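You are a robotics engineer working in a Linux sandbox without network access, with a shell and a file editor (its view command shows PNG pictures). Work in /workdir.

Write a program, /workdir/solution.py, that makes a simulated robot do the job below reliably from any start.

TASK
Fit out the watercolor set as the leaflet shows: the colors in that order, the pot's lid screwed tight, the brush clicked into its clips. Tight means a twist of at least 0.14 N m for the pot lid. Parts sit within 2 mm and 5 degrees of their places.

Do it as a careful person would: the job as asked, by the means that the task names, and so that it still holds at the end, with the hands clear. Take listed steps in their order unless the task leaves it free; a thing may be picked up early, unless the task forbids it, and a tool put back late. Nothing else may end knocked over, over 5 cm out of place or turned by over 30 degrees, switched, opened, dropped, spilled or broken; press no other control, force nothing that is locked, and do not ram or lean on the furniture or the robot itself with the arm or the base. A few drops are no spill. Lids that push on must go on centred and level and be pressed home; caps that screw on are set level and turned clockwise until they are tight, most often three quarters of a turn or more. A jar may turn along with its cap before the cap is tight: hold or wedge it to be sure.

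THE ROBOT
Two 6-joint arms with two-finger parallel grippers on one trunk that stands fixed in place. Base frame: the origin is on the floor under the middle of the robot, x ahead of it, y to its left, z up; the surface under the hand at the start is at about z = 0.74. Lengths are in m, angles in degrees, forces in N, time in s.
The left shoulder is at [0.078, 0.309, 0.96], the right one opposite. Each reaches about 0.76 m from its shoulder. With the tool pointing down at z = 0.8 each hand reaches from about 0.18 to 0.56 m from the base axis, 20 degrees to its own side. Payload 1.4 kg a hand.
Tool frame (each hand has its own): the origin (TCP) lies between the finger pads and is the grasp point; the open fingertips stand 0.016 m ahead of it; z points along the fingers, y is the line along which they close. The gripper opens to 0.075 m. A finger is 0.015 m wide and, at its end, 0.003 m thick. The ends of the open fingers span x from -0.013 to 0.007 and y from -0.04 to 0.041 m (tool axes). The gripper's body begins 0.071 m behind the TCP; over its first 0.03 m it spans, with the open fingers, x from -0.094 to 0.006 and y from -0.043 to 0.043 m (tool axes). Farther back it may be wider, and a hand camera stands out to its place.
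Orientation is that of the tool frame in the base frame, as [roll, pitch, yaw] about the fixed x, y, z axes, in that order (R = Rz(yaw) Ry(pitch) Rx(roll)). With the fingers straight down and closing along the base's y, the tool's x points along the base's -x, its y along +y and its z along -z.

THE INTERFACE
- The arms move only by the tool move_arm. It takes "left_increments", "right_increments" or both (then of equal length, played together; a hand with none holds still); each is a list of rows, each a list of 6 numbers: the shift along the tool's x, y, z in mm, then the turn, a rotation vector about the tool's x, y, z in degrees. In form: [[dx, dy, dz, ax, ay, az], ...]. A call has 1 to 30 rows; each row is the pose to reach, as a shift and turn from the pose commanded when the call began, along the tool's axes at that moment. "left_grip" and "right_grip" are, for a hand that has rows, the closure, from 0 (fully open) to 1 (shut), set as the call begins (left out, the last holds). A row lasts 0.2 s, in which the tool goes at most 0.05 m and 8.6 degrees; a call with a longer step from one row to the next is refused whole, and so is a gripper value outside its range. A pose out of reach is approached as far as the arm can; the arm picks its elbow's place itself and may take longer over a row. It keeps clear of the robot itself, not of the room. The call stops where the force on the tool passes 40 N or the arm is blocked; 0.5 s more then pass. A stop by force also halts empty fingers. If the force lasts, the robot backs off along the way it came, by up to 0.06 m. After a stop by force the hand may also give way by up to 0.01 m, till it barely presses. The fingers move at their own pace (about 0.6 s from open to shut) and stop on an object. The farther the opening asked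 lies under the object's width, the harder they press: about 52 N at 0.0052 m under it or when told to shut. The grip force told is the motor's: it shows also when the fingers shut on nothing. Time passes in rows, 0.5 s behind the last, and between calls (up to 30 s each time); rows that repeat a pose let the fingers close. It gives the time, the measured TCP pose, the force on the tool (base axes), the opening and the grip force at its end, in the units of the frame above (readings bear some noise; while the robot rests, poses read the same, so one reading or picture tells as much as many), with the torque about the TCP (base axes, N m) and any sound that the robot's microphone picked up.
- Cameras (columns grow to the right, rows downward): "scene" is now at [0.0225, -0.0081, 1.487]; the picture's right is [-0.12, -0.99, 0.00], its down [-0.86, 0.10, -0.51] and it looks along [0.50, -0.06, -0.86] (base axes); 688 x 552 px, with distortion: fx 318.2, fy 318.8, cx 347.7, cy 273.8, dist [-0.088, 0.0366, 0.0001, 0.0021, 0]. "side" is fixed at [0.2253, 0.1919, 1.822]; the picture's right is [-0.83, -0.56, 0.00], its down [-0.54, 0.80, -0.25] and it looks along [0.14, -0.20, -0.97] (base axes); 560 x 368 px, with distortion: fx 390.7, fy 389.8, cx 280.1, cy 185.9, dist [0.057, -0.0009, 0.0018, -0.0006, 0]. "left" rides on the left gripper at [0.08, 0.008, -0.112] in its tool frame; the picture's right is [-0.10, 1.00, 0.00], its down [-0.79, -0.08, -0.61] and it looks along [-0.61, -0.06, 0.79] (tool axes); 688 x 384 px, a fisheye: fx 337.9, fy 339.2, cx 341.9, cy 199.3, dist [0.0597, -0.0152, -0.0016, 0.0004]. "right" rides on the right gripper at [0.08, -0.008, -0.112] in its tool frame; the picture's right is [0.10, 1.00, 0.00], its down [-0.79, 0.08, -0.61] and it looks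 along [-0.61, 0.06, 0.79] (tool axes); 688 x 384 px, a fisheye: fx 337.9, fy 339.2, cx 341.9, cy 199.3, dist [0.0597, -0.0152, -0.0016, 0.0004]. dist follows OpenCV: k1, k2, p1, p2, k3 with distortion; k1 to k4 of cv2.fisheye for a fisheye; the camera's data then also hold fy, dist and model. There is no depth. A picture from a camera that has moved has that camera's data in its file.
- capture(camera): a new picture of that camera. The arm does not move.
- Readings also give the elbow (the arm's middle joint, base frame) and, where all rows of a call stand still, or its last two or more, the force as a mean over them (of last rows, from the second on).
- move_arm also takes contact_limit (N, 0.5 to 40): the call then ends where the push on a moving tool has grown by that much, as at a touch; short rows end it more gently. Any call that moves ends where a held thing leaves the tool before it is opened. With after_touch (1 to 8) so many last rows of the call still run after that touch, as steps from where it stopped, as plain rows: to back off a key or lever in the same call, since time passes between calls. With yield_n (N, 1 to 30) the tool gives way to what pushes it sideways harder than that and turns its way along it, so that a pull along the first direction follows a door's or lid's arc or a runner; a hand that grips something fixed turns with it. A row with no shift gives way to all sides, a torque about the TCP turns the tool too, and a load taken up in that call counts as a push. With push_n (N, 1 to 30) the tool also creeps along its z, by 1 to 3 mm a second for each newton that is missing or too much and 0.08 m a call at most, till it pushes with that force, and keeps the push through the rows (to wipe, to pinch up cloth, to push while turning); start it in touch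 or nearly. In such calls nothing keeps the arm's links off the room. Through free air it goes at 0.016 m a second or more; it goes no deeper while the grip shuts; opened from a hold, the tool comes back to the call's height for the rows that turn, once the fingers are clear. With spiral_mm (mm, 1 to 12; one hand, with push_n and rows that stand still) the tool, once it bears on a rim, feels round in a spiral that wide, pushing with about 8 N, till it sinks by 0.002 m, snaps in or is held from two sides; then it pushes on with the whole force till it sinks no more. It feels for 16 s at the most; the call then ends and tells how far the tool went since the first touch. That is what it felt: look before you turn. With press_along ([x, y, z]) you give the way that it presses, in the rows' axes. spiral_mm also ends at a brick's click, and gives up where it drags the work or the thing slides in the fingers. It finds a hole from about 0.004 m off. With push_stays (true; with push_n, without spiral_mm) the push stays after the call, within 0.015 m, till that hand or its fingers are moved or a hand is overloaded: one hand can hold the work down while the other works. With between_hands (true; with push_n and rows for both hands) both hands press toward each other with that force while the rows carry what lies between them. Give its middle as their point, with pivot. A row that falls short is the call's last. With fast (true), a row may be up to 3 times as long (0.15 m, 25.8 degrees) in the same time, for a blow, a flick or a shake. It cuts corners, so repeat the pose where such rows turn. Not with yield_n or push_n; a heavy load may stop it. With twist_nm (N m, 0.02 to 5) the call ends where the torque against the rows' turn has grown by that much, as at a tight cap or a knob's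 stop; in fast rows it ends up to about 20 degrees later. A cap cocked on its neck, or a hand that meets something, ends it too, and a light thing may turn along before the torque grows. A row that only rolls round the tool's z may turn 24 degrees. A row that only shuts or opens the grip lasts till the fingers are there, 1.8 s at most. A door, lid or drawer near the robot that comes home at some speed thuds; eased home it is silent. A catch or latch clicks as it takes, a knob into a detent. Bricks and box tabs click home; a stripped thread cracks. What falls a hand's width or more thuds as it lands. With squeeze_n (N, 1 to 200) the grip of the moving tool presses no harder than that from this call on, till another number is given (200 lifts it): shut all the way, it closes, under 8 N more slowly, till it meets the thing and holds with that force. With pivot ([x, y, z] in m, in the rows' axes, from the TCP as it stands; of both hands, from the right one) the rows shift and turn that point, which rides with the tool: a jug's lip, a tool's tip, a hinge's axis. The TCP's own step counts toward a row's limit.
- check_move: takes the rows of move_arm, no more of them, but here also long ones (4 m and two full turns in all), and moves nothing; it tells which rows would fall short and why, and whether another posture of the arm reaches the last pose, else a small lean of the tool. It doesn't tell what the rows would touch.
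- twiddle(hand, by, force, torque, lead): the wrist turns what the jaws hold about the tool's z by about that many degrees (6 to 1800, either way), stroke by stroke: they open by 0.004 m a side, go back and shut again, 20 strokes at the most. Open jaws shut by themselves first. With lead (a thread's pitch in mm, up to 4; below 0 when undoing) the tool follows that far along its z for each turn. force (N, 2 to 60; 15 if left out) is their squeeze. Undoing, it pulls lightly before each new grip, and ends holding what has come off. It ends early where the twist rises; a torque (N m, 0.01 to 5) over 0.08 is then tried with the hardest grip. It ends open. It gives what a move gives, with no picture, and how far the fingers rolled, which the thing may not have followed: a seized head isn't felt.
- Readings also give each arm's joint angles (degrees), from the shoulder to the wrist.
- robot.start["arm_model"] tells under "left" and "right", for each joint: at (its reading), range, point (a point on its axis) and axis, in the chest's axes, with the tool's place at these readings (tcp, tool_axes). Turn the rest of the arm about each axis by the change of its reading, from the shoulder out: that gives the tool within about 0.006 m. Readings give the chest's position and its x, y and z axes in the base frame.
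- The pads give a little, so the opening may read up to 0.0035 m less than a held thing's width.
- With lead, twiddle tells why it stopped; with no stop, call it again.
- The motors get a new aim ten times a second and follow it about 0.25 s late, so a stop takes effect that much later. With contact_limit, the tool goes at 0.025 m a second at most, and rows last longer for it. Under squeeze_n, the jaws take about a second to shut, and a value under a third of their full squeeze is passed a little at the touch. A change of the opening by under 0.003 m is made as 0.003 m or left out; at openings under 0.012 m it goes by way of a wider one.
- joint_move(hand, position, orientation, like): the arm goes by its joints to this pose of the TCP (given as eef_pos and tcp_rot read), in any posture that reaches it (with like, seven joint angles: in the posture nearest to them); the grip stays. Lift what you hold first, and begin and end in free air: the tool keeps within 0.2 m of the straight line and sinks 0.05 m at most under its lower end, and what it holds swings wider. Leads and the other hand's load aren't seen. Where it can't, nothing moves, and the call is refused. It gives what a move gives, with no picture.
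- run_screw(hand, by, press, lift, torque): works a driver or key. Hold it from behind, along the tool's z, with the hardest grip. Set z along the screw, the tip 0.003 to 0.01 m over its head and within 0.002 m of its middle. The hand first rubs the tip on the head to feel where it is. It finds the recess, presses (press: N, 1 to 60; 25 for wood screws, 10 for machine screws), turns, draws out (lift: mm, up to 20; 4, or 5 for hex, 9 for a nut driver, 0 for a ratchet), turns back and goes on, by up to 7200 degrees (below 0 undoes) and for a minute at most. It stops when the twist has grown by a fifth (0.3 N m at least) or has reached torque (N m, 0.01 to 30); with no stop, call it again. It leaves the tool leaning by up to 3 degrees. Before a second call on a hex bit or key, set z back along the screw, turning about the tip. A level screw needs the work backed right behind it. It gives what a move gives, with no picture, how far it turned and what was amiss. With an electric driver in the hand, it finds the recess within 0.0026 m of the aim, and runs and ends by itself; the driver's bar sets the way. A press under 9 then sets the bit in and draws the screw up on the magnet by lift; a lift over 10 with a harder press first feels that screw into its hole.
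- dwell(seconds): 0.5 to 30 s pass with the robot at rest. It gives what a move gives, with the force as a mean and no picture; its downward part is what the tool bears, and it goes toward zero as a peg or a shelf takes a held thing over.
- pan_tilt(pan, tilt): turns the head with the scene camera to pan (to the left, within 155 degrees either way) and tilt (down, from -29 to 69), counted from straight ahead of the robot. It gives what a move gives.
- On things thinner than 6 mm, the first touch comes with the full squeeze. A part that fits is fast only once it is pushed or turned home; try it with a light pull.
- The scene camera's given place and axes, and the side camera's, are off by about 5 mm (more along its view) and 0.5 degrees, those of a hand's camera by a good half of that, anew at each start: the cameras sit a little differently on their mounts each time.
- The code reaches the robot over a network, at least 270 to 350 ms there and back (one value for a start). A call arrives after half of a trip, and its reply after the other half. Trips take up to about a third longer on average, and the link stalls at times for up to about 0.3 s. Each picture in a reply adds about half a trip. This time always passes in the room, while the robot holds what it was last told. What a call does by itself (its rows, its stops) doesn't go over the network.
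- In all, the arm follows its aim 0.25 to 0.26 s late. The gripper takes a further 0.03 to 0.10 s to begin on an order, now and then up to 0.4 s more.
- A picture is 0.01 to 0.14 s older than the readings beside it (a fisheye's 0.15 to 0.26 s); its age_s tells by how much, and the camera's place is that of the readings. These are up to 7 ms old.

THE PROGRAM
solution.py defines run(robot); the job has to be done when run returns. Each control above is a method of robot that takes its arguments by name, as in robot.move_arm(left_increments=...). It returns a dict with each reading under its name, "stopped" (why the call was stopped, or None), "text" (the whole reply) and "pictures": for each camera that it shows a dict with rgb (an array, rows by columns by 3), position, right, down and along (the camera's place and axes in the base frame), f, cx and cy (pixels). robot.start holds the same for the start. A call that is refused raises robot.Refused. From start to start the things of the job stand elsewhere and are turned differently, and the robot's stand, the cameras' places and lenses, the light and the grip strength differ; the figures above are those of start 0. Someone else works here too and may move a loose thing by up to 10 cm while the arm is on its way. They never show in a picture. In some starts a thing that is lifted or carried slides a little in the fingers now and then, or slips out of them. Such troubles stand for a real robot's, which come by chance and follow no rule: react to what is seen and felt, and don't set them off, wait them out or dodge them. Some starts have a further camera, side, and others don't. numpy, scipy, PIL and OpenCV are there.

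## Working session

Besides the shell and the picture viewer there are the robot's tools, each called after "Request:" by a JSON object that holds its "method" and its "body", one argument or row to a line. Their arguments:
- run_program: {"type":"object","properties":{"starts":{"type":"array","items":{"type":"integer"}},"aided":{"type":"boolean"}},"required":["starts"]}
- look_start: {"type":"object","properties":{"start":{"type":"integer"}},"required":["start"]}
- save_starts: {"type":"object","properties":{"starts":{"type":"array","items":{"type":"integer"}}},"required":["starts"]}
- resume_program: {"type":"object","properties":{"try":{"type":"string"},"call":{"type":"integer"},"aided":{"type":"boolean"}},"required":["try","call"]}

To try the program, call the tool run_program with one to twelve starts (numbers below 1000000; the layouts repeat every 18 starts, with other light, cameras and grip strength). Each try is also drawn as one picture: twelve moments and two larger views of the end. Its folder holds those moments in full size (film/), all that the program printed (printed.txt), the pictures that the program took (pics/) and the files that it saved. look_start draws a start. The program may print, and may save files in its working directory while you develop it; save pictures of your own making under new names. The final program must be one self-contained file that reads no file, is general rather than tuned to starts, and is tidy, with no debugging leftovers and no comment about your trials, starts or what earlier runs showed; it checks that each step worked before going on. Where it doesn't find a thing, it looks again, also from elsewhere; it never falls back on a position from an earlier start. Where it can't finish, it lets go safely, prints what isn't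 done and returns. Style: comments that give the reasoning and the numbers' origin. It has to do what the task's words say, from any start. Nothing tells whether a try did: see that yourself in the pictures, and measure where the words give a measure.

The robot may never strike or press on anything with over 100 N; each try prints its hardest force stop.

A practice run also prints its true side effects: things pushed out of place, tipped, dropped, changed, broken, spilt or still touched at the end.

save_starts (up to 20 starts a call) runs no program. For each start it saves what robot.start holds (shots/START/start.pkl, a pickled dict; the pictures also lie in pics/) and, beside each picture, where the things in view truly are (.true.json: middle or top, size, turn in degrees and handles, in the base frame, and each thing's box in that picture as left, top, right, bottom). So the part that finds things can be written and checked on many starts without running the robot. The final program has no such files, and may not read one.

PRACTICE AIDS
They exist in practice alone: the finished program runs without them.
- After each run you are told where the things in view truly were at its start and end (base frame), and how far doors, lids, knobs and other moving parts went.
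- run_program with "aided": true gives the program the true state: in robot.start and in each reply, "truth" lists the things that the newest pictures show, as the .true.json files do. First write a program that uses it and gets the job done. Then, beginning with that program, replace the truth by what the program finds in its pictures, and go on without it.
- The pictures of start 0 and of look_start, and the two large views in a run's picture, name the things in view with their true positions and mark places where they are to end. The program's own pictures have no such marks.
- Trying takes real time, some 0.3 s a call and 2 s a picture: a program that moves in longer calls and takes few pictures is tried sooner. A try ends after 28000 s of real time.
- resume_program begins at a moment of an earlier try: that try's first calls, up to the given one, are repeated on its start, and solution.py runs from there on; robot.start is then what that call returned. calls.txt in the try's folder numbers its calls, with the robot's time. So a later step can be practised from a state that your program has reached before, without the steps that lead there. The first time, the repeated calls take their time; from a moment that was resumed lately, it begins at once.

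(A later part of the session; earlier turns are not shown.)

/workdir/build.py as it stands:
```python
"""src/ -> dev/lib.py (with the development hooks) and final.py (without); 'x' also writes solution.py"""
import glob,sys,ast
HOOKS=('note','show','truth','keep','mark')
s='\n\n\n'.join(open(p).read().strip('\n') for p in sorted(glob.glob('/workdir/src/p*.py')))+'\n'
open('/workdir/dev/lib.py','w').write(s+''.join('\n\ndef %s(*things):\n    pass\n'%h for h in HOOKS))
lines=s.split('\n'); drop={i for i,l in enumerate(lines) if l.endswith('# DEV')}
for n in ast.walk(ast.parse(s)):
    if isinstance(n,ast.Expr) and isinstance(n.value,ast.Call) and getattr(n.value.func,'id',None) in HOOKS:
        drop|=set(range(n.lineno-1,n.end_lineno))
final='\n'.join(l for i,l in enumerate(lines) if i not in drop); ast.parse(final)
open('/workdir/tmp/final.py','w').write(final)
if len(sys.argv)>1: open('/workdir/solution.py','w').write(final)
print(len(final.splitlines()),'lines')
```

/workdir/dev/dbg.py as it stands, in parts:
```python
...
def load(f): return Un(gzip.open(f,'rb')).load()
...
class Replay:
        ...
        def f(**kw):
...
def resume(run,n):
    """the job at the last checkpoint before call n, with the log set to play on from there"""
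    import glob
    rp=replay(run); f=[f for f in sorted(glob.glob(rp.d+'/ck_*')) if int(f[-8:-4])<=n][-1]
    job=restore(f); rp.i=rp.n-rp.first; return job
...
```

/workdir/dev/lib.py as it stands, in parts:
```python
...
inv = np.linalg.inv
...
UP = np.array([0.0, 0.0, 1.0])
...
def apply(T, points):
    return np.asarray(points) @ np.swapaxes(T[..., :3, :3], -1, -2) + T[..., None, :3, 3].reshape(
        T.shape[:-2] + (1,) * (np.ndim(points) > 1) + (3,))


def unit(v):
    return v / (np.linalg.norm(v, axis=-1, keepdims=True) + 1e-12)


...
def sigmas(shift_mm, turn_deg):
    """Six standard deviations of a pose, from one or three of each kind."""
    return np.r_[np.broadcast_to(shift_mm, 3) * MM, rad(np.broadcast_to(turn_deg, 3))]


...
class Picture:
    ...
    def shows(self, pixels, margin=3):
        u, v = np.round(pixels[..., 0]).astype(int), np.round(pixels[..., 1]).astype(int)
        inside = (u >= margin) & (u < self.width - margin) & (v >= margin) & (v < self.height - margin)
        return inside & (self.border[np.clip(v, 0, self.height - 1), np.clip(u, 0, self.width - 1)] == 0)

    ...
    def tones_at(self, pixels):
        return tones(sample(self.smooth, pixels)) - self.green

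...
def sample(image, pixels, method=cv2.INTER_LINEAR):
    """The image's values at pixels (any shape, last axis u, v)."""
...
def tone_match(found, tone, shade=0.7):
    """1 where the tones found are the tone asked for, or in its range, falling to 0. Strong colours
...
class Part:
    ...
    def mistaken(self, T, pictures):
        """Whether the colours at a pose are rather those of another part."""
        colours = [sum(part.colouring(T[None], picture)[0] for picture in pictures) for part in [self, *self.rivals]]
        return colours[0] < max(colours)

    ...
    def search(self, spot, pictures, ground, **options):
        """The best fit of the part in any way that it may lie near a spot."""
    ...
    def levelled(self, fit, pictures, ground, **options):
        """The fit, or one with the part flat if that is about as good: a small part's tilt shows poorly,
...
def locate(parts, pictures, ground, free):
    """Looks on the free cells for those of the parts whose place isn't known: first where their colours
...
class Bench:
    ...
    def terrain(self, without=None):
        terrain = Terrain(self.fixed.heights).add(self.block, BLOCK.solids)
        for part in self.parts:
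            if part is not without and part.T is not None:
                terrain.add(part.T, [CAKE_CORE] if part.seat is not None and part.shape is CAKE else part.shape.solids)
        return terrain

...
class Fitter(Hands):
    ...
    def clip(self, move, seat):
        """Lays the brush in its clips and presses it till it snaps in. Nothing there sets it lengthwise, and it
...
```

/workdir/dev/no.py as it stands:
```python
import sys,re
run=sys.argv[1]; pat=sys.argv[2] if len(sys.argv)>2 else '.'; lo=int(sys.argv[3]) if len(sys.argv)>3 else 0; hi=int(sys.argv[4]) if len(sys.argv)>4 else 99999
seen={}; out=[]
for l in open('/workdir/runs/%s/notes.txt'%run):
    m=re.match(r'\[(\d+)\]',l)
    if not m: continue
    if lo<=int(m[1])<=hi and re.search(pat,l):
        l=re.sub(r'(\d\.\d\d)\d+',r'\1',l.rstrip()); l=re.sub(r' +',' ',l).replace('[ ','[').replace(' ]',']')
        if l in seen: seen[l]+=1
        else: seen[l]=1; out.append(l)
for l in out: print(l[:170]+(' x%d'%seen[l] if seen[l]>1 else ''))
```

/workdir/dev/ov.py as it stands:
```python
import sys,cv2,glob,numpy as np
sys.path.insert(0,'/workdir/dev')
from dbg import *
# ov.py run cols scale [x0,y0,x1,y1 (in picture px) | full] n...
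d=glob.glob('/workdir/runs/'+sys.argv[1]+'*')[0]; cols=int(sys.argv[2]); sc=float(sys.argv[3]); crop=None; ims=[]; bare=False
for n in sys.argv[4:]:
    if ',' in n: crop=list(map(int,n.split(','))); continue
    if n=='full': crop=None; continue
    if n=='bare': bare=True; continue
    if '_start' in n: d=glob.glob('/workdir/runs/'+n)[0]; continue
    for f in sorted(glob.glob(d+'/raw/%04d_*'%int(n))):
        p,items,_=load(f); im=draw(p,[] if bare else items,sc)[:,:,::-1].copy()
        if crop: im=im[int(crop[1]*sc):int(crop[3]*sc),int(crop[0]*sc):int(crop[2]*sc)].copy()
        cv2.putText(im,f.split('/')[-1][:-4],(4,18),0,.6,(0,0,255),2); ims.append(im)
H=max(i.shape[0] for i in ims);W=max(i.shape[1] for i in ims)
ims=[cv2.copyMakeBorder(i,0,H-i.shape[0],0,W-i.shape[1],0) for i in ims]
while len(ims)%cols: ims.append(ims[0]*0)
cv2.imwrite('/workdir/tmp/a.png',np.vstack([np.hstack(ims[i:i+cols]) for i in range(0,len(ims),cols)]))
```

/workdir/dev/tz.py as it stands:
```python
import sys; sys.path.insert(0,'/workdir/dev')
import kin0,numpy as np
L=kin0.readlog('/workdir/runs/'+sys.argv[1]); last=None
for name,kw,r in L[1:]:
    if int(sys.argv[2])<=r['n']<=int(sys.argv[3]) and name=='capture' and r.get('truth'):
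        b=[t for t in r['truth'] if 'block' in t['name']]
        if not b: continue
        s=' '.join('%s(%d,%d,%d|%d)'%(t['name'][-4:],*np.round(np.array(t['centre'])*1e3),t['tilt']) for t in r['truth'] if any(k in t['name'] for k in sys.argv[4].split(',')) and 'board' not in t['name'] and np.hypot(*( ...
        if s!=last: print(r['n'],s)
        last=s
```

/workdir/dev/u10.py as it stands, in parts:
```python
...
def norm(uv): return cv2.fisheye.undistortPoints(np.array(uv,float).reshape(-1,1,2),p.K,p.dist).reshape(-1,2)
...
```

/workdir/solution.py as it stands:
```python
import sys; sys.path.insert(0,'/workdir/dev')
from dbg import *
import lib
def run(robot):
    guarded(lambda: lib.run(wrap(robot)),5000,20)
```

```bash
cd /workdir && python build.py x >/dev/null; cp solution.py tmp/solution_041.py; python dev/no.py 041_start232 'PLAN|TROUBLE|snatch|drag|MARK|insert|set |TRUE yel|JUDGE yel|stopped' 120 700 | cut -c1-150 | head -120
```

```text
[121] MARK rack real 424 clock 270.3
[121] PLAN rack right w 38 lean 36 36 cost 4.1 last
[130] insert (-1, -1) 1
[135] set [-0.8 0.3 0.1] tilt 0
[142] MARK yellow cake real 486 clock 316.0
[142] PLAN yellow cake right w 30 lean 24 24 cost 2.0 last
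[151] insert (-1, -1) 1
[156] set [-0.5 -0.3 3.3] tilt 1
[156] TRUE yellow cake [-1.4 0.1 1.3] tilt 2 yaw 0.0 [0.76, 0.77]
[163] JUDGE yellow cake seated 0.69/0.59 wrong 7 0.73 free 0.79/0.76 [-0.9 -1.3 3.2 0.2 0.5 0.7] [-1. 0.8 0.8 0.2 0. 0.6]
[163] TRUE yellow cake [-1.4 0.1 1.3] tilt 0 yaw 0.0 [0.76, 0.77]
[163] TROUBLE the yellow cake doesn't sit right
[163] PLAN yellow cake right w 30 lean 10 10 cost 1.1 last
[175] insert (1, -1) 1
[180] set [-0.9 -1. 4.5] tilt 1
[180] TRUE yellow cake [0.6 -0. 2.3] tilt 3 yaw 0.0 [0.76, 0.77]
[181] insert (-1, -1) 1
[186] set [-2.2 -0.7 4.5] tilt 1
[186] TRUE yellow cake [-1.4 0.1 2.3] tilt 2 yaw 0.0 [0.76, 0.77]
[187] insert (1, -1) 1
[192] set [-0.9 -0.8 4.6] tilt 1
[192] TRUE yellow cake [0.6 -0. 2.3] tilt 3 yaw 1.0 [0.76, 0.77]
[193] insert (1, -1) 1
[198] set [-0.9 -0.4 4.8] tilt 1
[198] TRUE yellow cake [0.6 -0. 2.3] tilt 3 yaw 0.0 [0.76, 0.77]
[199] TROUBLE the yellow cake doesn't go in
[207] PLAN yellow cake right w 30 lean 20 20 cost 1.3 last
[216] insert (-1, -1) 1
[223] set [-1.7 -0.7 4.6] tilt 1
[223] TRUE yellow cake [-1.4 0.1 2.3] tilt 2 yaw 0.0 [0.76, 0.77]
[224] insert (1, -1) 1
[229] set [-0.5 -0.3 4.8] tilt 0
[229] TRUE yellow cake [-0.4 0. 2.3] tilt 3 yaw 1.0 [0.76, 0.77]
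[230] insert (1, -1) 1
[235] set [-0.4 -0.4 4.9] tilt 1
[235] TRUE yellow cake [-0.4 0. 2.3] tilt 2 yaw 1.0 [0.76, 0.77]
[236] insert (-1, -1) 1
[241] set [-1.8 -0.5 4.8] tilt 1
[241] TRUE yellow cake [-1.4 0.1 2.3] tilt 2 yaw 0.0 [0.76, 0.77]
[242] TROUBLE the yellow cake doesn't go in
[249] PLAN yellow cake right w 30 lean 20 20 cost 1.5 last
[258] insert (-1, -1) 1
[264] set [0.6 0.6 5.9] tilt 0
[264] TRUE yellow cake [-1.3 1.1 3.3] tilt 11 yaw 0.0 [0.76, 0.77]
[265] insert (-1, -1) 1
[270] set [0.3 0.7 5.9] tilt 1
[270] TRUE yellow cake [-1.3 1.1 3.3] tilt 11 yaw 0.0 [0.76, 0.77]
[271] insert (-1, -1) 1
[276] set [0.3 0.2 5.8] tilt 1
[276] TRUE yellow cake [-1.3 1.1 3.3] tilt 11 yaw 0.0 [0.76, 0.77]
[277] insert (-1, -1) 1
[282] set [0.3 0.2 5.8] tilt 1
[282] TRUE yellow cake [-1.3 1.1 3.3] tilt 11 yaw -1.0 [0.76, 0.77]
[283] TROUBLE the yellow cake doesn't go in
[289] PLAN yellow cake right w 30 lean 30 30 cost 3.3 last
[299] insert (-1, -1) 1
[304] set [1.4 -0.3 3.] tilt 1
[304] TRUE yellow cake [-1.4 0.1 1.3] tilt 2 yaw 1.0 [0.76, 0.77]
[311] JUDGE yellow cake seated 0.77/0.65 wrong 3 0.61 free 0.78/0.70 [-1.5 -0.3 1.7 1.8 4.4 1.5] [-0.9 0.2 0.9 0. 0. 1.]
[311] TRUE yellow cake [-1.4 0.1 1.3] tilt 0 yaw 1.0 [0.76, 0.77]
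[311] MARK orange cake real 1021 clock 681.3
[311] PLAN orange cake right w 30 lean 0 1 cost 0.4 last
[320] insert (1, -1) 1
[326] set [-0.4 -0.7 3.5] tilt 1
[327] insert (1, -1) 1
[332] set [-0.5 -1.1 3.4] tilt 1
[340] JUDGE yellow cake seated 0.76/0.63 wrong 3 0.56 free 0.75/0.62 [1.4 -0.4 0.2 2.4 -1.7 0.1] [1.2 -0.6 0.4 0. -0. 0.2]
[340] TRUE yellow cake [0.5 -0.2 0.4] tilt 0 yaw 1.0 [0.76, 0.77]
[340] MARK red cake real 1108 clock 744.7
[340] PLAN red cake left w 30 lean 0 0 cost 2.9 [365. 25. 748.]
[358] PLAN red cake right w 30 lean 0 1 cost 0.4 last
[370] insert (1, -1) 1
[375] set [1.1 -1.1 2.8] tilt 1
[383] MARK pink cake real 1228 clock 835.5
[383] PLAN pink cake right w 30 lean 0 1 cost 0.4 last
[392] insert (1, -1) 1
[397] set [1. -1. 3.4] tilt 2
[398] insert (-1, -1) 1
[403] set [-1.3 -1. 2.8] tilt 1
[411] TROUBLE the pink cake doesn't sit right
[411] PLAN pink cake right w 30 lean 10 10 cost 0.9 last
[420] insert (1, -1) 1
[425] set [-0.4 -0.5 4.7] tilt 1
[426] insert (-1, -1) 1
[431] set [-0.5 -0.9 3.7] tilt 1
[432] insert (1, -1) 1
[437] set [-0. -0.6 4.6] tilt 1
[438] insert (-1, -1) 1
[443] set [-0.4 -0.6 3.8] tilt 1
[451] MARK yellow cake real 1464 clock 977.7
[451] MARK orange cake real 1464 clock 977.7
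[451] MARK red cake real 1464 clock 977.7
[451] MARK pink cake real 1464 clock 977.7
[451] MARK purple cake real 1464 clock 977.7
[451] PLAN purple cake right w 30 lean 0 0 cost 0.5 last
[460] insert (-1, -1) 1
[465] set [-0.7 0.1 1.5] tilt 2
[472] MARK blue cake real 1530 clock 1020.7
[472] PLAN blue cake left w 30 lean 16 16 cost 3.5 [390. 25. 748.]
[491] PLAN blue cake right w 30 lean 0 0 cost 0.5 last
[504] insert (1, 1) 1
[510] set [-1.1 0.9 0.8] tilt 1
[517] MARK green cake real 1652 clock 1117.2
[517] PLAN green cake left w 30 lean 0 0 cost 3.0 [390. 25. 748.]
[529] left stopped: stopped in row 4 (left hand): the held thing left the tool; the commanded pose is now the measured one []
[529] TROUBLE the left arm was stopped: stopped in row 4 (left hand): the held thing left the tool; the commanded pose is now the measured one
[573] TROUBLE the green cake is nowhere to be seen
[604] TROUBLE the green cake is nowhere to be seen
[637] TROUBLE the green cake is nowhere to be seen
[669] TROUBLE the green cake is nowhere to be seen
```

```bash
cd /workdir && python dev/no.py 041_start232 'JUDGE rack|TRUE rack|sight' 95 200 | cut -c1-190 | head -30; python dev/no.py 041_start232 '.' 517 730 | cut -c1-170 | head -50; python dev/tz.py 041_start232 520 720 cake 0.6 | cut -c1-260 | awk 'NR%6==1' | head; sed -n 75,331p src/p4b_parts.py
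```

```text
[110] sight 0.73/225 [-0.2 0.2 1.1 0.7 0.1 0.1]
[113] sight 0.81/189 [-0.3 1. 0.1 -1.4 -0.3 0.2]
[113] TRUE rack [-0.7 -0.5 2.2] tilt 2 yaw 0.0 [0.75, 0.76]
[118] sight 0.73/276 [-1. 0.1 0.7 -0.6 -0.6 -0.1]
[121] sight 0.79/265 [-1.8 -0.2 1.3 0.6 0. 0.]
[121] JUDGE rack seated 0.74/0.66 wrong 3 0.56 free 0.74/0.67 [0. -0.7 -0.9 -1.7 0.2 0.2] [-0. -0.5 -1. -1.1 0.1 0.2]
[121] TRUE rack [-0.7 -0.5 0.2] tilt 0 yaw 0.0 [0.75, 0.76]
[132] sight 0.76/168 [-0.2 -1.1 0.2 -0.3 0.1 0.1]
[135] sight 0.67/194 [0.8 -1. 0.5 -0.1 0.2 0.1]
[135] TRUE rack [-0.8 -0.6 1.2] tilt 0 yaw 0.0 [0.75, 0.76]
[140] sight 0.71/166 [-0. -1.1 0.4 -0.5 0.2 0.1]
[142] sight 0.74/285 [-0.8 -1.8 -0.1 0.1 -0.1 -0.2]
[142] JUDGE rack seated 0.75/0.61 wrong 0 0.45 free 0.78/0.66 [0.4 -0.2 0. 0.6 -0.2 -0.3] [0.5 -0.4 0.2 0.4 -0.3 -0.3]
[142] TRUE rack [-0.8 -0.6 0.2] tilt 0 yaw 0.0 [0.75, 0.76]
[153] sight 0.69/193 [-1.6 -0. -0.2 -0.8 0.1 0.1]
[156] sight 0.65/177 [-1. -0.2 -0.6 -0.6 0.3 0.]
[161] sight 0.63/181 [0.5 0.1 -0.3 -1. 1. -0.3]
[163] sight 0.71/242 [-1.6 0.1 0.7 0.6 -0.2 -0.2]
[177] sight 0.78/142 [0.2 0.1 0.5 -1.2 -0.3 0.2]
[180] sight 0.77/197 [-0.1 0.4 -0.4 -1. 0.1 0.]
[183] sight 0.74/272 [-0.4 1.1 1.1 -0.6 0. -0.1]
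[186] sight 0.78/191 [-0.2 0.5 -0.7 -1.1 0.3 -0.1]
[189] sight 0.81/139 [0.4 0.5 1.5 -1.2 -0.4 0.3]
[192] sight 0.78/187 [0.5 0.5 -0.5 -1. 0.2 0.]
[195] sight 0.79/141 [0.2 0.7 1.6 -1.2 -0.3 0.2]
[198] sight 0.78/186 [0.6 0.5 -0.4 -1. 0.2 0.]
[517] sight 0.74/353 [-0.6 -0.8 0.6 0.4 0.1 -0.]
[517] JUDGE blue cake seated 0.76/0.69 wrong 7 0.51 free 0.76/0.69 [0. 1.7 -0.2 0. 0. 0.6] [0. 1.7 -0.1 -0.1 0. 0.4]
[517] TRUE blue cake [-0.7 1.3 0.3] tilt 0 yaw 0.0 [0.76, 0.77]
[517] JUDGE purple cake seated 0.81/0.72 wrong 5 0.50 free 0.82/0.74 [0.6 1.4 -0.7 0.4 -0.9 0.4] [0.5 1.3 -0.6 0. -0.1 0.3]
[517] TRUE purple cake [0.1 0.5 -0.1] tilt 0 yaw 0.0 [0.76, 0.77]
[517] MARK green cake real 1652 clock 1117.2
[517] PLAN green cake left w 30 lean 0 0 cost 3.0 [390. 25. 748.]
[523] inspect green cake merit 0.80 0.74 [0.4 -0.6 1.9 -0. 0. -1.1] foot 749.0
[524] settle [-1.2 1.2 -0.5]
[526] closed 29.0 of 30 [1.5 -0.2 0.4 -0.1 0.1 0.1]
[527] in hand 0.65 0.74 [-0.4 0. -0.1 -0. 0.2 0.1]
[527] bite off 0.5 [-1.1 1.6 -0.5]
[529] left stopped: stopped in row 4 (left hand): the held thing left the tool; the commanded pose is now the measured one []
[529] TROUBLE the left arm was stopped: stopped in row 4 (left hand): the held thing left the tool; the commanded pose is now the measured one
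[540] locate green cake 0 None x3
[573] locate green cake 0 None x3
[573] locate brown cake 0.76 [452.3 266. 747.]
[573] locate pot 0.70 [628.3 -337.5 759.]
[573] locate lid 0.75 [296.1 -393.5 746.5]
[573] locate dish 0.57 [491.1 -442.1 757.7]
[573] locate brush 0.67 [396.2 -399. 758.3]
[573] TROUBLE the green cake is nowhere to be seen
[604] locate green cake 0 None x3
[604] locate brown cake 0.73 [451. 266. 747.]
[604] locate pot 0.68 [630.5 -338.2 759.]
[604] locate lid 0.85 [295.1 -393.7 746.5]
[604] locate dish 0.55 [491.1 -442.7 757.5]
[604] locate brush 0.70 [395.4 -400.5 756.4]
[604] TROUBLE the green cake is nowhere to be seen
[637] locate green cake 0 None x3
[637] locate brown cake 0.72 [450.7 265.9 747.]
[637] locate pot 0.66 [630.5 -337.1 759.]
[637] locate lid 0.83 [295.7 -393.8 746.5]
[637] locate dish 0.58 [491.3 -442.2 757.5]
[637] locate brush 0.74 [395.1 -400.5 756.]
[637] TROUBLE the green cake is nowhere to be seen
[669] locate green cake 0 None x3
[669] locate brown cake 0.65 [447.2 265.8 747.]
[669] locate pot 0.67 [628.6 -337.7 759.]
[669] locate lid 0.73 [293.7 -394.3 746.5]
[669] locate dish 0.54 [491.2 -442.8 757.5]
[669] locate brush 0.64 [396.1 -399.2 758.]
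[669] TROUBLE the green cake is nowhere to be seen
[701] locate green cake 0 None
[701] locate brown cake 0.74 [449.5 266.4 747.]
[701] locate pot 0.68 [629. -337.5 759.]
[701] locate lid 0.69 [293.9 -393.9 746.5]
[701] locate dish 0.60 [490.5 -443.3 757.5]
[701] locate brush 0.65 [393. -399.1 759.6]
[701] locate green cake 0.45 [474.3 250.4 747.]
521 cake(540,-86,768|0) cake(541,-111,768|0) cake(542,-136,768|0) cake(543,-161,768|0) cake(480,-89,768|0) cake(482,-114,768|0) cake(474,205,755|0) cake(446,262,747|0)
        facing = np.clip((unit(inv(seen)[:, None, :3, 3] - points) * normals).sum(-1), 0, 1)
        pixels = picture.pixels(apply(seen, points))
        facing = facing * picture.shows(pixels) * sample(picture.open_view, pixels)
        # What lies right under the hand is in its shadow, up to seven times darker.
        shade = np.interp(np.linalg.norm(seen[:, None, :3, 3], axis=-1), (0.18, 0.25), (2.0, 0.7))
        match, own = tone_match(picture.tones_at(pixels), tone, shade), (tone == tone[0]).all(1)
        return np.sqrt(np.prod([(weight * match).sum(-1) / (weight.sum(-1) + 0.3) for weight in (facing, facing * own)], 0))

    def fit(self, T, pictures, prior=None, **options):
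        """A Fit, with its merit by edges and colours: about 0.6 and more if the part is there."""
        fit = Fit(self.shape, T, pictures, prior or loosely(T, 10, 20), **options)
        fit.merit = np.sqrt(fit.support * np.mean([self.colouring(fit.T[None], picture) for picture in pictures]))
        return fit

    def mistaken(self, T, pictures):
        """Whether the colours at a pose are rather those of another part."""
        colours = [sum(part.colouring(T[None], picture)[0] for picture in pictures) for part in [self, *self.rivals]]
        return colours[0] < max(colours)

    def score(self, poses, pictures):
        return sum(self.colouring(poses, picture) + 2 * likeness(self.shape, poses, picture, 1.5, 3) for picture in pictures)

    def refine(self, poses, pictures, **options):
        """The best fit near any of the poses. Those that score best are shaken up, less each round,
        and the best of all is fitted."""
        size = np.r_[np.maximum(np.ptp(self.corners, axis=0) / 6, 3 * MM), rad([4, 4, 4])]
        chance = np.random.default_rng(0)
        for scale in (1, 0.7, 0.45, 0.25):
            tries = np.resize(poses, (max(400, 3 * len(poses)), 4, 4))
            shakes = from_twist(chance.normal(size=(len(tries), 6)) * size * scale)
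            poses = np.concatenate([poses, tries @ about(self.middle, shakes)])
            poses = poses[np.argsort(-self.score(poses, pictures[:3]))[:25]]
        return self.fit(poses[0], pictures, radii=(5, 4, 3, 2, 2), **options)

    def search(self, spot, pictures, ground, **options):
        """The best fit of the part in any way that it may lie near a spot."""
        levels = np.unique(ground.under(spot + grid(*[(-self.radius, 0, self.radius)] * 2, [0]), 0).round(3))
        levels = levels[levels < TABLE + 0.04] if levels[0] < TABLE + 0.04 else np.array([TABLE])
        levels = np.r_[levels, TABLE + RESTS_TOP * MM] if self.shape is BRUSH else levels
        best = None
        for poses, odds in self.lying:
            if best is not None and best.merit > 0.8 * odds:
                break
            poses = poses @ shift(-self.middle)
            poses = shifts(spot * (1, 1, 0) - apply(poses, self.corners)[..., 2].min(1)[:, None] * UP) @ poses
            fit = self.refine((shifts(levels[:, None] * UP)[:, None] @ poses).reshape(-1, 4, 4), pictures, **options)
            fit.merit *= odds
            best = fit if best is None or fit.merit > best.merit else best
        return best

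    def fit_within(self, T, frame, doubt, pictures, **options):
        """A fit near T, which is in doubt by so much along and about the axes of a frame."""
        carried = adjoint(inv(frame) @ T)
        return self.fit(T, pictures, (T, carried.T @ np.diag(doubt ** -2.0) @ carried), radii=(4, 3, 2, 2), **options)

    def held_to(self, T, pictures, **options):
        """The best fit within the play that a hollow leaves round T."""
        steps = np.linspace(-1.5, 1.5, 5) * MM
        poses = (shifts(grid(steps, steps, [0]))[:, None] @ about(T[:3, 3], rz([-2, 0, 2])) @ T).reshape(-1, 4, 4)
        T = poses[self.score(poses, pictures).argmax()]
        return self.fit_within(T, shift(T[:3, 3]), sigmas((0.8, 0.8, 0.4), (0.3, 0.3, 1.5)), pictures, **options)

    def levelled(self, fit, pictures, ground, **options):
        """The fit, or one with the part flat if that is about as good: a small part's tilt shows poorly,
        and on even ground it can hardly have any."""
        flat = self.flat(fit.T)
        poses = shifts(grid(*[np.arange(-3, 3.1, 1.5) * MM] * 3)) @ flat
        T = poses[self.score(poses, pictures[:3]).argmax()]
        level = self.fit_within(T, shift(apply(T, self.middle)), sigmas(5, (0.1, 0.1, 5)), pictures, **options)
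        even = np.ptp(ground.under(apply(flat, footprint(self)), 3 * MM)) < MM
        return level if level.support > fit.support - (0.15 if even else 0.05) else fit

    def between_pads(self, hand, held, picture):
        """The fit of the part that a hand held at `held`. The pads keep it square, but it may slide and
        swing between them. One picture tells that poorly, so it counts only where it fits far better."""
        best = self.fit_within(hand @ held, hand, sigmas((1, 0.4, 1), 0.5), [picture], wobble=STEADY)
        x, z = grid(*[np.arange(-6, 6.1, 1.0) * MM] * 2).T
        for most, enough, margin in ((0, 0.72, 0.07), (12, 0.55, 0.15), (32, 0.38, 0.22)):
            swings = np.arange(-most, most + 1, 4)
            if best.support < enough:
                slips = shifts(np.c_[x, 0 * x, z])[:, None] @ about((0, 0, 0.012), ry(swings))
                poses = hand @ slips.reshape(-1, 4, 4) @ held
                odds = self.score(poses, [picture]) - np.repeat(x * x + z * z, len(swings)) / (20 * MM) ** 2
                fit = self.fit_within(poses[odds.argmax()], hand, sigmas((1, 0.4, 1), (0.5, 2 if most else 0.5, 0.5)),
                                      [picture], wobble=STEADY)
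                best = fit if fit.support > best.support + margin and fit.merit > 0.9 * best.merit else best
        # Worst told is the depth: blur alone makes a part look 5 mm nearer or farther.
        before, after = apply(hand @ held, self.middle), apply(best.T, self.middle)
        sight = unit(after - picture.T[:3, 3])
        best.T = shift(0.85 * sight * ((before - after) @ sight)) @ best.T
        return best

    def spun_like(self, T, other):
        """Of the poses that look like T, the one that is spun most like the other."""
        R = inv(T) @ other
        spin = np.degrees(np.arctan2(R[1, 0] - R[0, 1], R[0, 0] + R[1, 1]))
        return T @ rz(spin if self.round else 180 * round(spin / 180))

    def flat(self, T):
        """The pose tipped onto the nearest face. A round part on its side is spun till its y is level."""
        if self.round and abs(T[2, 2]) < 0.7:
            T = T @ rz(np.degrees(np.arctan2(T[2, 1], T[2, 0])))
        k = np.abs(T[2, :3]).argmax()
        return about(apply(T, self.middle), aligning(T[:3, k] * np.sign(T[2, k]), UP)) @ T

    def squared(self, T):
        """A fitted pose without its noise: a tilt that moves no corner by more than 1.5 mm is taken out."""
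        flat = self.flat(T)
        T = self.spun_like(T, flat)
        return flat if np.abs(apply(flat, self.corners) - apply(T, self.corners))[:, 2].max() < 1.5 * MM else T

    def missed(self):
        """Notes that the part can't be had where it was thought to be."""
        self.missed_at.append(self.centre)
        self.T = self.seat = None

    def lies(self, T, ground):
        """Notes where the part is. A fit may be a few millimetres low, but the part isn't in the table."""
        T = self.squared(T)
        corners = apply(T, self.corners)
        floor = min(ground.under(corners, 0).min(), TABLE + BLOCK_FLOOR * MM)
        self.T, self.seat = raised(T, max(floor - corners[:, 2].min(), 0)), None
        self.last_seen = self.centre


POT_LYING = [(FLAT, 1), (spun(rx(90), 10), 1), (leaning(15), 1), (rx([180]), 0.8)]


def make_rack():
    return Part("rack", RACK, [coat(GREY, r, 12, (52, 18)) for r in (-2, -12)],
                [(spun(FLAT, 10, 180), 1), (spun(leaning(13), 10, 180), 1)], RACK_GRASPS, 180)


def make_cake(colour, tone):
    half = (9.2, 14.6)
    paint = [coat(tone, -3, 13.3, half), coat(tone, -7, 13.3, half), coat(tone, 0, 10.8, half),
             coat(GREY, 0, 4, half), coat(WHITE, -4, 0, half)]
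    lying = [(spun(FLAT, 12, 180), 1), (spun(leaning(17), 15, 180), 1), (spun(leaning(33), 15, 180), 1),
             (spun(ry(90), 12), 1), (spun(rx(90), 12), 0.9), (spun(rx(180), 12, 180), 0.85)]
    return Part(colour + " cake", CAKE, paint, lying, CAKE_GRASPS, 180)


def make_pot():
    paint = [coat(PALE_BLUE, r, z) for r, z in ((19, 6), (19, 18), (19, 30), (-15, 45), (-8, 45), (-12, 0))]
    return Part("pot", POT, paint, POT_LYING, POT_GRASPS, 10)


def make_lid():
    paint = [coat(BLACK, r, z) for r, z in ((21.5, 6), (-18, 12), (-8, 12), (-18, 0))]
    return Part("lid", LID, paint, [(FLAT, 1), (leaning(15), 1)], LID_GRASPS, 10, 45)


def make_jar():
    paint = [coat(BLACK, r, LID_DOWN + z) for r, z in ((21.5, 6), (-18, 12), (-8, 12))]
    paint += [coat(PALE_BLUE, r, z) for r, z in ((19, 8), (19, 18), (-12, 0))]
    return Part("closed pot", JAR, paint, POT_LYING, JAR_GRASPS, 10, 200)


def make_dish():
    paint = [coat(GREY, r, z) for r, z in ((22, 9), (-20, 16), (-8, 10))]
    return Part("dish", DISH, paint, [(FLAT, 1), (leaning(15), 1)], DISH_GRASPS, 10)


def make_brush():
    paint = [coat(TEAL, 4, z) for z in range(-45, 46, 10)] + [coat(GREY, 3, z) for z in (55, 63)]
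    return Part("brush", BRUSH, paint, [(spun(rx(90), 5), 1)], BRUSH_GRASPS, 10, 200)


def table_green(pictures):
    """The table's tones in one camera's pictures: the greenest large share of what they show."""
    spots = grid(np.arange(0.25, 0.65, 0.01), np.arange(-0.4, 0.4, 0.01), [TABLE])
    found = np.vstack([tones(sample(p.smooth, p.project(spots[p.worth(spots) > 0.3]))) for p in pictures])
    return np.median(found[found[:, 0] < np.percentile(found[:, 0], 30)], 0)


def plan_view(pictures, level):
    """The tones of the terrain's cells, from the pictures that show each best; NaN where none does."""
    spots = grid(Terrain.XS, Terrain.YS, [level])
    total, weights = np.zeros((len(spots), 3)), np.zeros(len(spots))
    for picture in pictures:
        near = np.flatnonzero(np.linalg.norm(spots - picture.T[:3, 3], axis=1) < 0.5)
        weight = picture.worth(spots[near]) ** 4
        total[near] += weight[:, None] * picture.tones_at(picture.project(spots[near]))
        weights[near] += weight
    return (total / np.where(weights > 0.15 ** 4, weights, np.nan)[:, None]).reshape(len(Terrain.XS), -1, 3)


def peaks(image, width, count):
    """The spots on the table where an image over the terrain's cells, blurred by width, is strongest."""
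    image = cv2.GaussianBlur(np.nan_to_num(image).astype(np.float32), (0, 0), width / Terrain.CELL)
    i, j = np.nonzero((image == cv2.dilate(image, np.ones((13, 13), np.uint8))) & (image > 0.03))
    best = np.argsort(-image[i, j])[:count]
    return np.c_[Terrain.XS[i[best]], Terrain.YS[j[best]], 0 * best + TABLE]


def opened(mask, size):
    """The mask without whatever is narrower than size."""
    disc = cv2.getStructuringElement(cv2.MORPH_ELLIPSE, (int(size / Terrain.CELL) | 1,) * 2)
    return cv2.morphologyEx(mask.astype(np.uint8), cv2.MORPH_OPEN, disc)


def table_top(plan):
    """The cells of the table's top, which is convex."""
    green = opened(tone_match(plan * (1, 1, 0.3), np.zeros(3)) > 0.7, 24 * MM)
    _, patches, stats, _ = cv2.connectedComponentsWithStats(green)
    large = np.isin(patches, 1 + np.flatnonzero(stats[1:, cv2.CC_STAT_AREA] * Terrain.CELL ** 2 > 0.005))
    return cv2.fillConvexPoly(np.zeros_like(green), cv2.convexHull(cv2.findNonZero(large.astype(np.uint8))), 1) > 0


def boards_in(plan, free):
    """The brown boards, 8 mm thick, that lie on the free cells."""
    brown = opened(free & (tone_match(plan * (1, 1, 0.3), BOARD) > 0.5), 26 * MM)
    _, patches, stats, _ = cv2.connectedComponentsWithStats(brown)
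    boards = []
    for k in 1 + np.flatnonzero(stats[1:, cv2.CC_STAT_AREA] * Terrain.CELL ** 2 > 0.012):
        (j, i), size, angle = cv2.minAreaRect(cv2.findNonZero((patches == k).astype(np.uint8)))
        T = shift(Terrain.XS[0] + i * Terrain.CELL, Terrain.YS[0] + j * Terrain.CELL, TABLE) @ rz(-angle)
        y, x = (np.array(size) + 1.5) * Terrain.CELL / MM / 2
        boards.append((T, [box((-x, x), (-y, y), (0, 8))]))
    return boards


def locate(parts, pictures, ground, free):
    """Looks on the free cells for those of the parts whose place isn't known: first where their colours
    show, then at anything unexplained, and last on top of the other parts."""
    if not pictures:
        return
    plan = np.where(free[..., None], plan_view(pictures, TABLE + 0.017), np.nan)
    # The brown cake has the boards' colour, so wood explains a cell only where there is wood.
    green, *woods = [tone_match(plan * (1, 1, 0.6), tone) for tone in (np.zeros(3), BOARD, BEECH)]
    odd = 1 - np.maximum(green, np.max(woods, 0) * (ground.grown_by(8 * MM) > TABLE + 4 * MM))
    trust = {part: 0 for part in parts if part.T is None}
    for by_colour, on_others, doubtful in ((True, False, 0), (False, False, 0.53), (True, True, 0)):
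        for part in [part for part in trust if trust[part] <= doubtful]:
            known = [other for other in parts if other.T is not None and other is not part]
            taken = Terrain()
            for other in [] if on_others else known:
                taken.add(other.T, other.shape.solids)
            signs = odd * (taken.grown_by(8 * MM) < TABLE + MM) * (tone_match(plan, part.paint[0, 6:]) if by_colour else 1)
            for spot in peaks(signs, min(part.radius / 3, 10 * MM), 5):
                worth = np.array([picture.worth(spot[None] + 0.015 * UP)[0] for picture in pictures])
                views = [pictures[i] for i in np.argsort(-worth)[:5] if worth[i] >= 0.25 * worth.max()]
                fit = part.search(spot, views, ground, wobble=sigmas(1.5, 0.3))
                fit = part.levelled(fit, views, ground, wobble=sigmas(1.5, 0.3))
                centre = apply(fit.T, part.middle)
                if fit.merit < 0.45 or part.mistaken(fit.T, views) or apply(fit.T, part.corners)[:, 2].min() < TABLE - 0.01:
                    continue
                if any(other.shape.solids[0].distance(apply(inv(other.T), centre)) < 0 for other in known):
                    continue
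                # A spot that shows poorly, or where a closer look has failed to show the part, is tried last.
                misses = sum(np.linalg.norm(centre - place) < 0.02 for place in part.missed_at)
                odds = fit.merit * min(worth.sum(), 1) ** 0.3 * 0.75 ** misses
                if odds > trust[part]:
                    trust[part] = odds
                    part.lies(fit.T, ground)
                if odds > 0.66:
                    break
```

```bash
cd /workdir && python dev/no.py 041_start232 '.' 701 745 | cut -c1-170 | tail -22; python dev/tz.py 041_start232 530 720 cake 0.9 | cut -c1-280 | head -3;  ls runs/041_start232/raw | awk -F_ '$1>529 && $1<545' | tr '\n' ' '; python dev/ov.py 041_start232 2 0.9 bare $(ls runs/041_start232/raw | awk -F_ '$1>529 && $1<541 {print $1+0}')
```

```text
[729] in hand 0.60 0.72 [-0.1 0.1 -0.1 -0.1 -0.1 0.1]
[729] bite off -0.4 [0.6 0.4 0.4]
[730] costs [99. 2.9 100.4 99.6 102.6 7. 105. 102.6]
[730] insert (1, -1) 1
[733] in hand 0.47 0.62 [-0.1 -0. -0. -0. 0.1 -0.]
[733] sight 0.66/271 [0.4 -1. 0.9 -0.7 -0.3 0.1]
[735] level [1.3 1.9 3.2 0.4 -0.3 0.3] [-2.0, 2.2, 1.9]
[736] in hand 0.40 0.63 [-0.1 0. -0.1 0. -0. -0.1]
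[736] sight 0.66/192 [1. -2.7 -0.5 0. 0.2 -0.2]
[736] set [0.4 3.7 4.6] tilt 1
[736] TRUE green cake [3.4 3.5 5.2] tilt 0 yaw 0.0 [0.76, 0.78]
[737] insert (1, -1) 1
[739] in hand 0.49 0.66 [0.1 -0. -0. -0. -0.1 0.]
[739] sight 0.69/285 [0.4 -1. 1. -0.5 -0.2 0.2]
[741] level [-1.2 2.4 3.3 0.5 0.1 0.7] [-4.8, 4.0, 1.8]
[742] in hand 0.34 0.57 [-0. 0.1 -0.1 -0. -0.1 -0.]
[742] sight 0.63/208 [0.1 -1.8 -0.2 -0.1 0.2 -0.3]
[742] set [-1. 3.3 4.6] tilt 0
[742] TRUE green cake [1.4 3.5 5.2] tilt 1 yaw 0.0 [0.76, 0.78]
[743] insert (1, -1) 1
[745] in hand 0.46 0.66 [0.1 0. 0. -0. -0. 0.1]
[745] sight 0.67/286 [-0. -0.9 0.6 -0.5 -0.1 0.2]
533 cake(540,-86,768|0) cake(541,-111,768|0) cake(542,-136,768|0) cake(543,-161,768|0) cake(480,-89,768|0) cake(482,-114,768|0) cake(468,249,747|180) cake(444,265,747|0)
712 cake(540,-86,768|0) cake(541,-111,768|0) cake(542,-136,768|0) cake(543,-161,768|0) cake(480,-89,768|0) cake(482,-114,768|0) cake(466,248,747|180) cake(444,265,747|0)
716 cake(540,-86,768|0) cake(541,-111,768|0) cake(542,-136,768|0) cake(543,-161,768|0) cake(480,-89,768|0) cake(482,-114,768|0) cake(358,50,779|91) cake(443,265,747|0)
0533_survey.pkl 0535_survey.pkl 0538_survey.pkl 0540_survey.pkl 0542_survey.pkl 
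```

View /workdir/tmp/a.png

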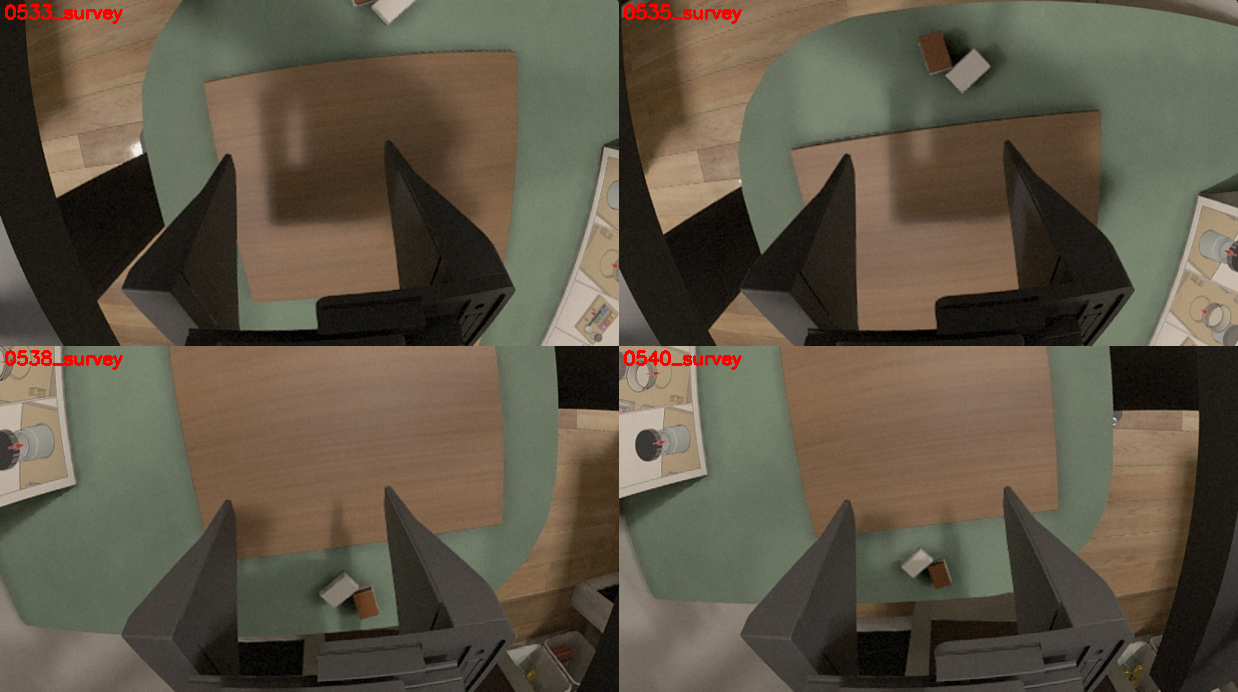

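```bash
cd /workdir/dev && cat > q6.py <<'E'
from dbg import *
import glob,time
run='041_start232'
job=resume(run,520); part=[p for p in job.parts if p.name=='green cake'][0]; part.T=None
groups=[(530,540),(541,573),(574,604),(605,637),(638,669)]
for lo,hi in groups:
    pics=[load(f)[0] for f in sorted(glob.glob('/workdir/runs/%s/raw/*_survey.pkl'%run)) if lo<=int(f.split('/')[-1][:4])<=hi]
    spot=np.array([.474,.250,.74]); ground=job.terrain()
    worth = np.array([picture.worth(spot[None] + 0.015 * UP)[0] for picture in pics])
    views = [pics[i] for i in np.argsort(-worth)[:5] if worth[i] >= 0.25 * worth.max()]
    fit = part.search(spot, views, ground, wobble=sigmas(1.5, 0.3)); m=fit.merit
    fit = part.levelled(fit, views, ground, wobble=sigmas(1.5, 0.3))
    print(len(views),'merit %.2f %.2f support %.2f'%(m,fit.merit,fit.support),apply(fit.T,part.middle)*1e3,'zz %.2f'%fit.T[2,2],'mistaken',part.mistaken(fit.T,views))
    if lo<541:
      for picture in views:
        seen = inv(picture.T) @ fit.T[None]
        points, normals, tone = part.paint[:, :3], part.paint[:, 3:6], part.paint[:, 6:]
        facing = np.clip((unit(inv(seen)[:, None, :3, 3] - points) * normals).sum(-1), 0, 1)
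        pixels = picture.pixels(apply(seen, points))
        facing = facing * picture.shows(pixels) * sample(picture.open_view, pixels)
        shade = np.interp(np.linalg.norm(seen[:, None, :3, 3], axis=-1), (0.18, 0.25), (2.0, 0.7))
        t=picture.tones_at(pixels); match, own = tone_match(t, tone, shade), (tone == tone[0]).all(1)
        with np.printoptions(precision=2): print('   all %.1f %.2f own %.1f %.2f'%(facing.sum(),(facing*match).sum()/facing.sum(),(facing*own).sum(),(facing*own*match).sum()/((facing*own).sum()+1e-9)), np.median(t[0][points[:,2]==0],0))
    t0=time.time(); locate(job.parts,pics,job.terrain(),job.top); print('  locate',None if part.T is None else part.centre*1e3,'%.0fs'%(time.time()-t0)); part.T=None
E
OMP_NUM_THREADS=1 python q6.py 2>&1 | cut -c1-200
```

```text
3 merit 0.30 0.37 support 0.74 [474.3 250.7 743. ] zz -1.00 mistaken False
   all 10.2 0.84 own 0.1 0.00 [ 0.2  -0.1   0.18]
   all 13.1 0.63 own 2.2 0.15 [ 0.2  -0.11  0.08]
   all 12.6 0.73 own 1.8 0.09 [ 0.21 -0.12  0.17]
[517] locate green cake 0 None
[517] locate green cake 0 None
[517] locate green cake 0 None
  locate None 7s
5 merit 0.32 0.40 support 0.76 [474.8 249.1 743.9] zz -1.00 mistaken False
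[517] locate green cake 0 None
[517] locate green cake 0 None
[517] locate green cake 0 None
  locate None 19s
5 merit 0.31 0.36 support 0.71 [474.7 250.5 743.8] zz -1.00 mistaken False
[517] locate green cake 0 None
[517] locate green cake 0 None
[517] locate green cake 0 None
  locate None 17s
5 merit 0.37 0.42 support 0.75 [474.3 249.4 745.6] zz -1.00 mistaken False
[517] locate green cake 0 None
[517] locate green cake 0 None
[517] locate green cake 0 None
  locate None 17s
5 merit 0.33 0.35 support 0.46 [480.1 243.3 742. ] zz -0.00 mistaken False
[517] locate green cake 0 None
[517] locate green cake 0 None
[517] locate green cake 0 None
  locate None 17s
```

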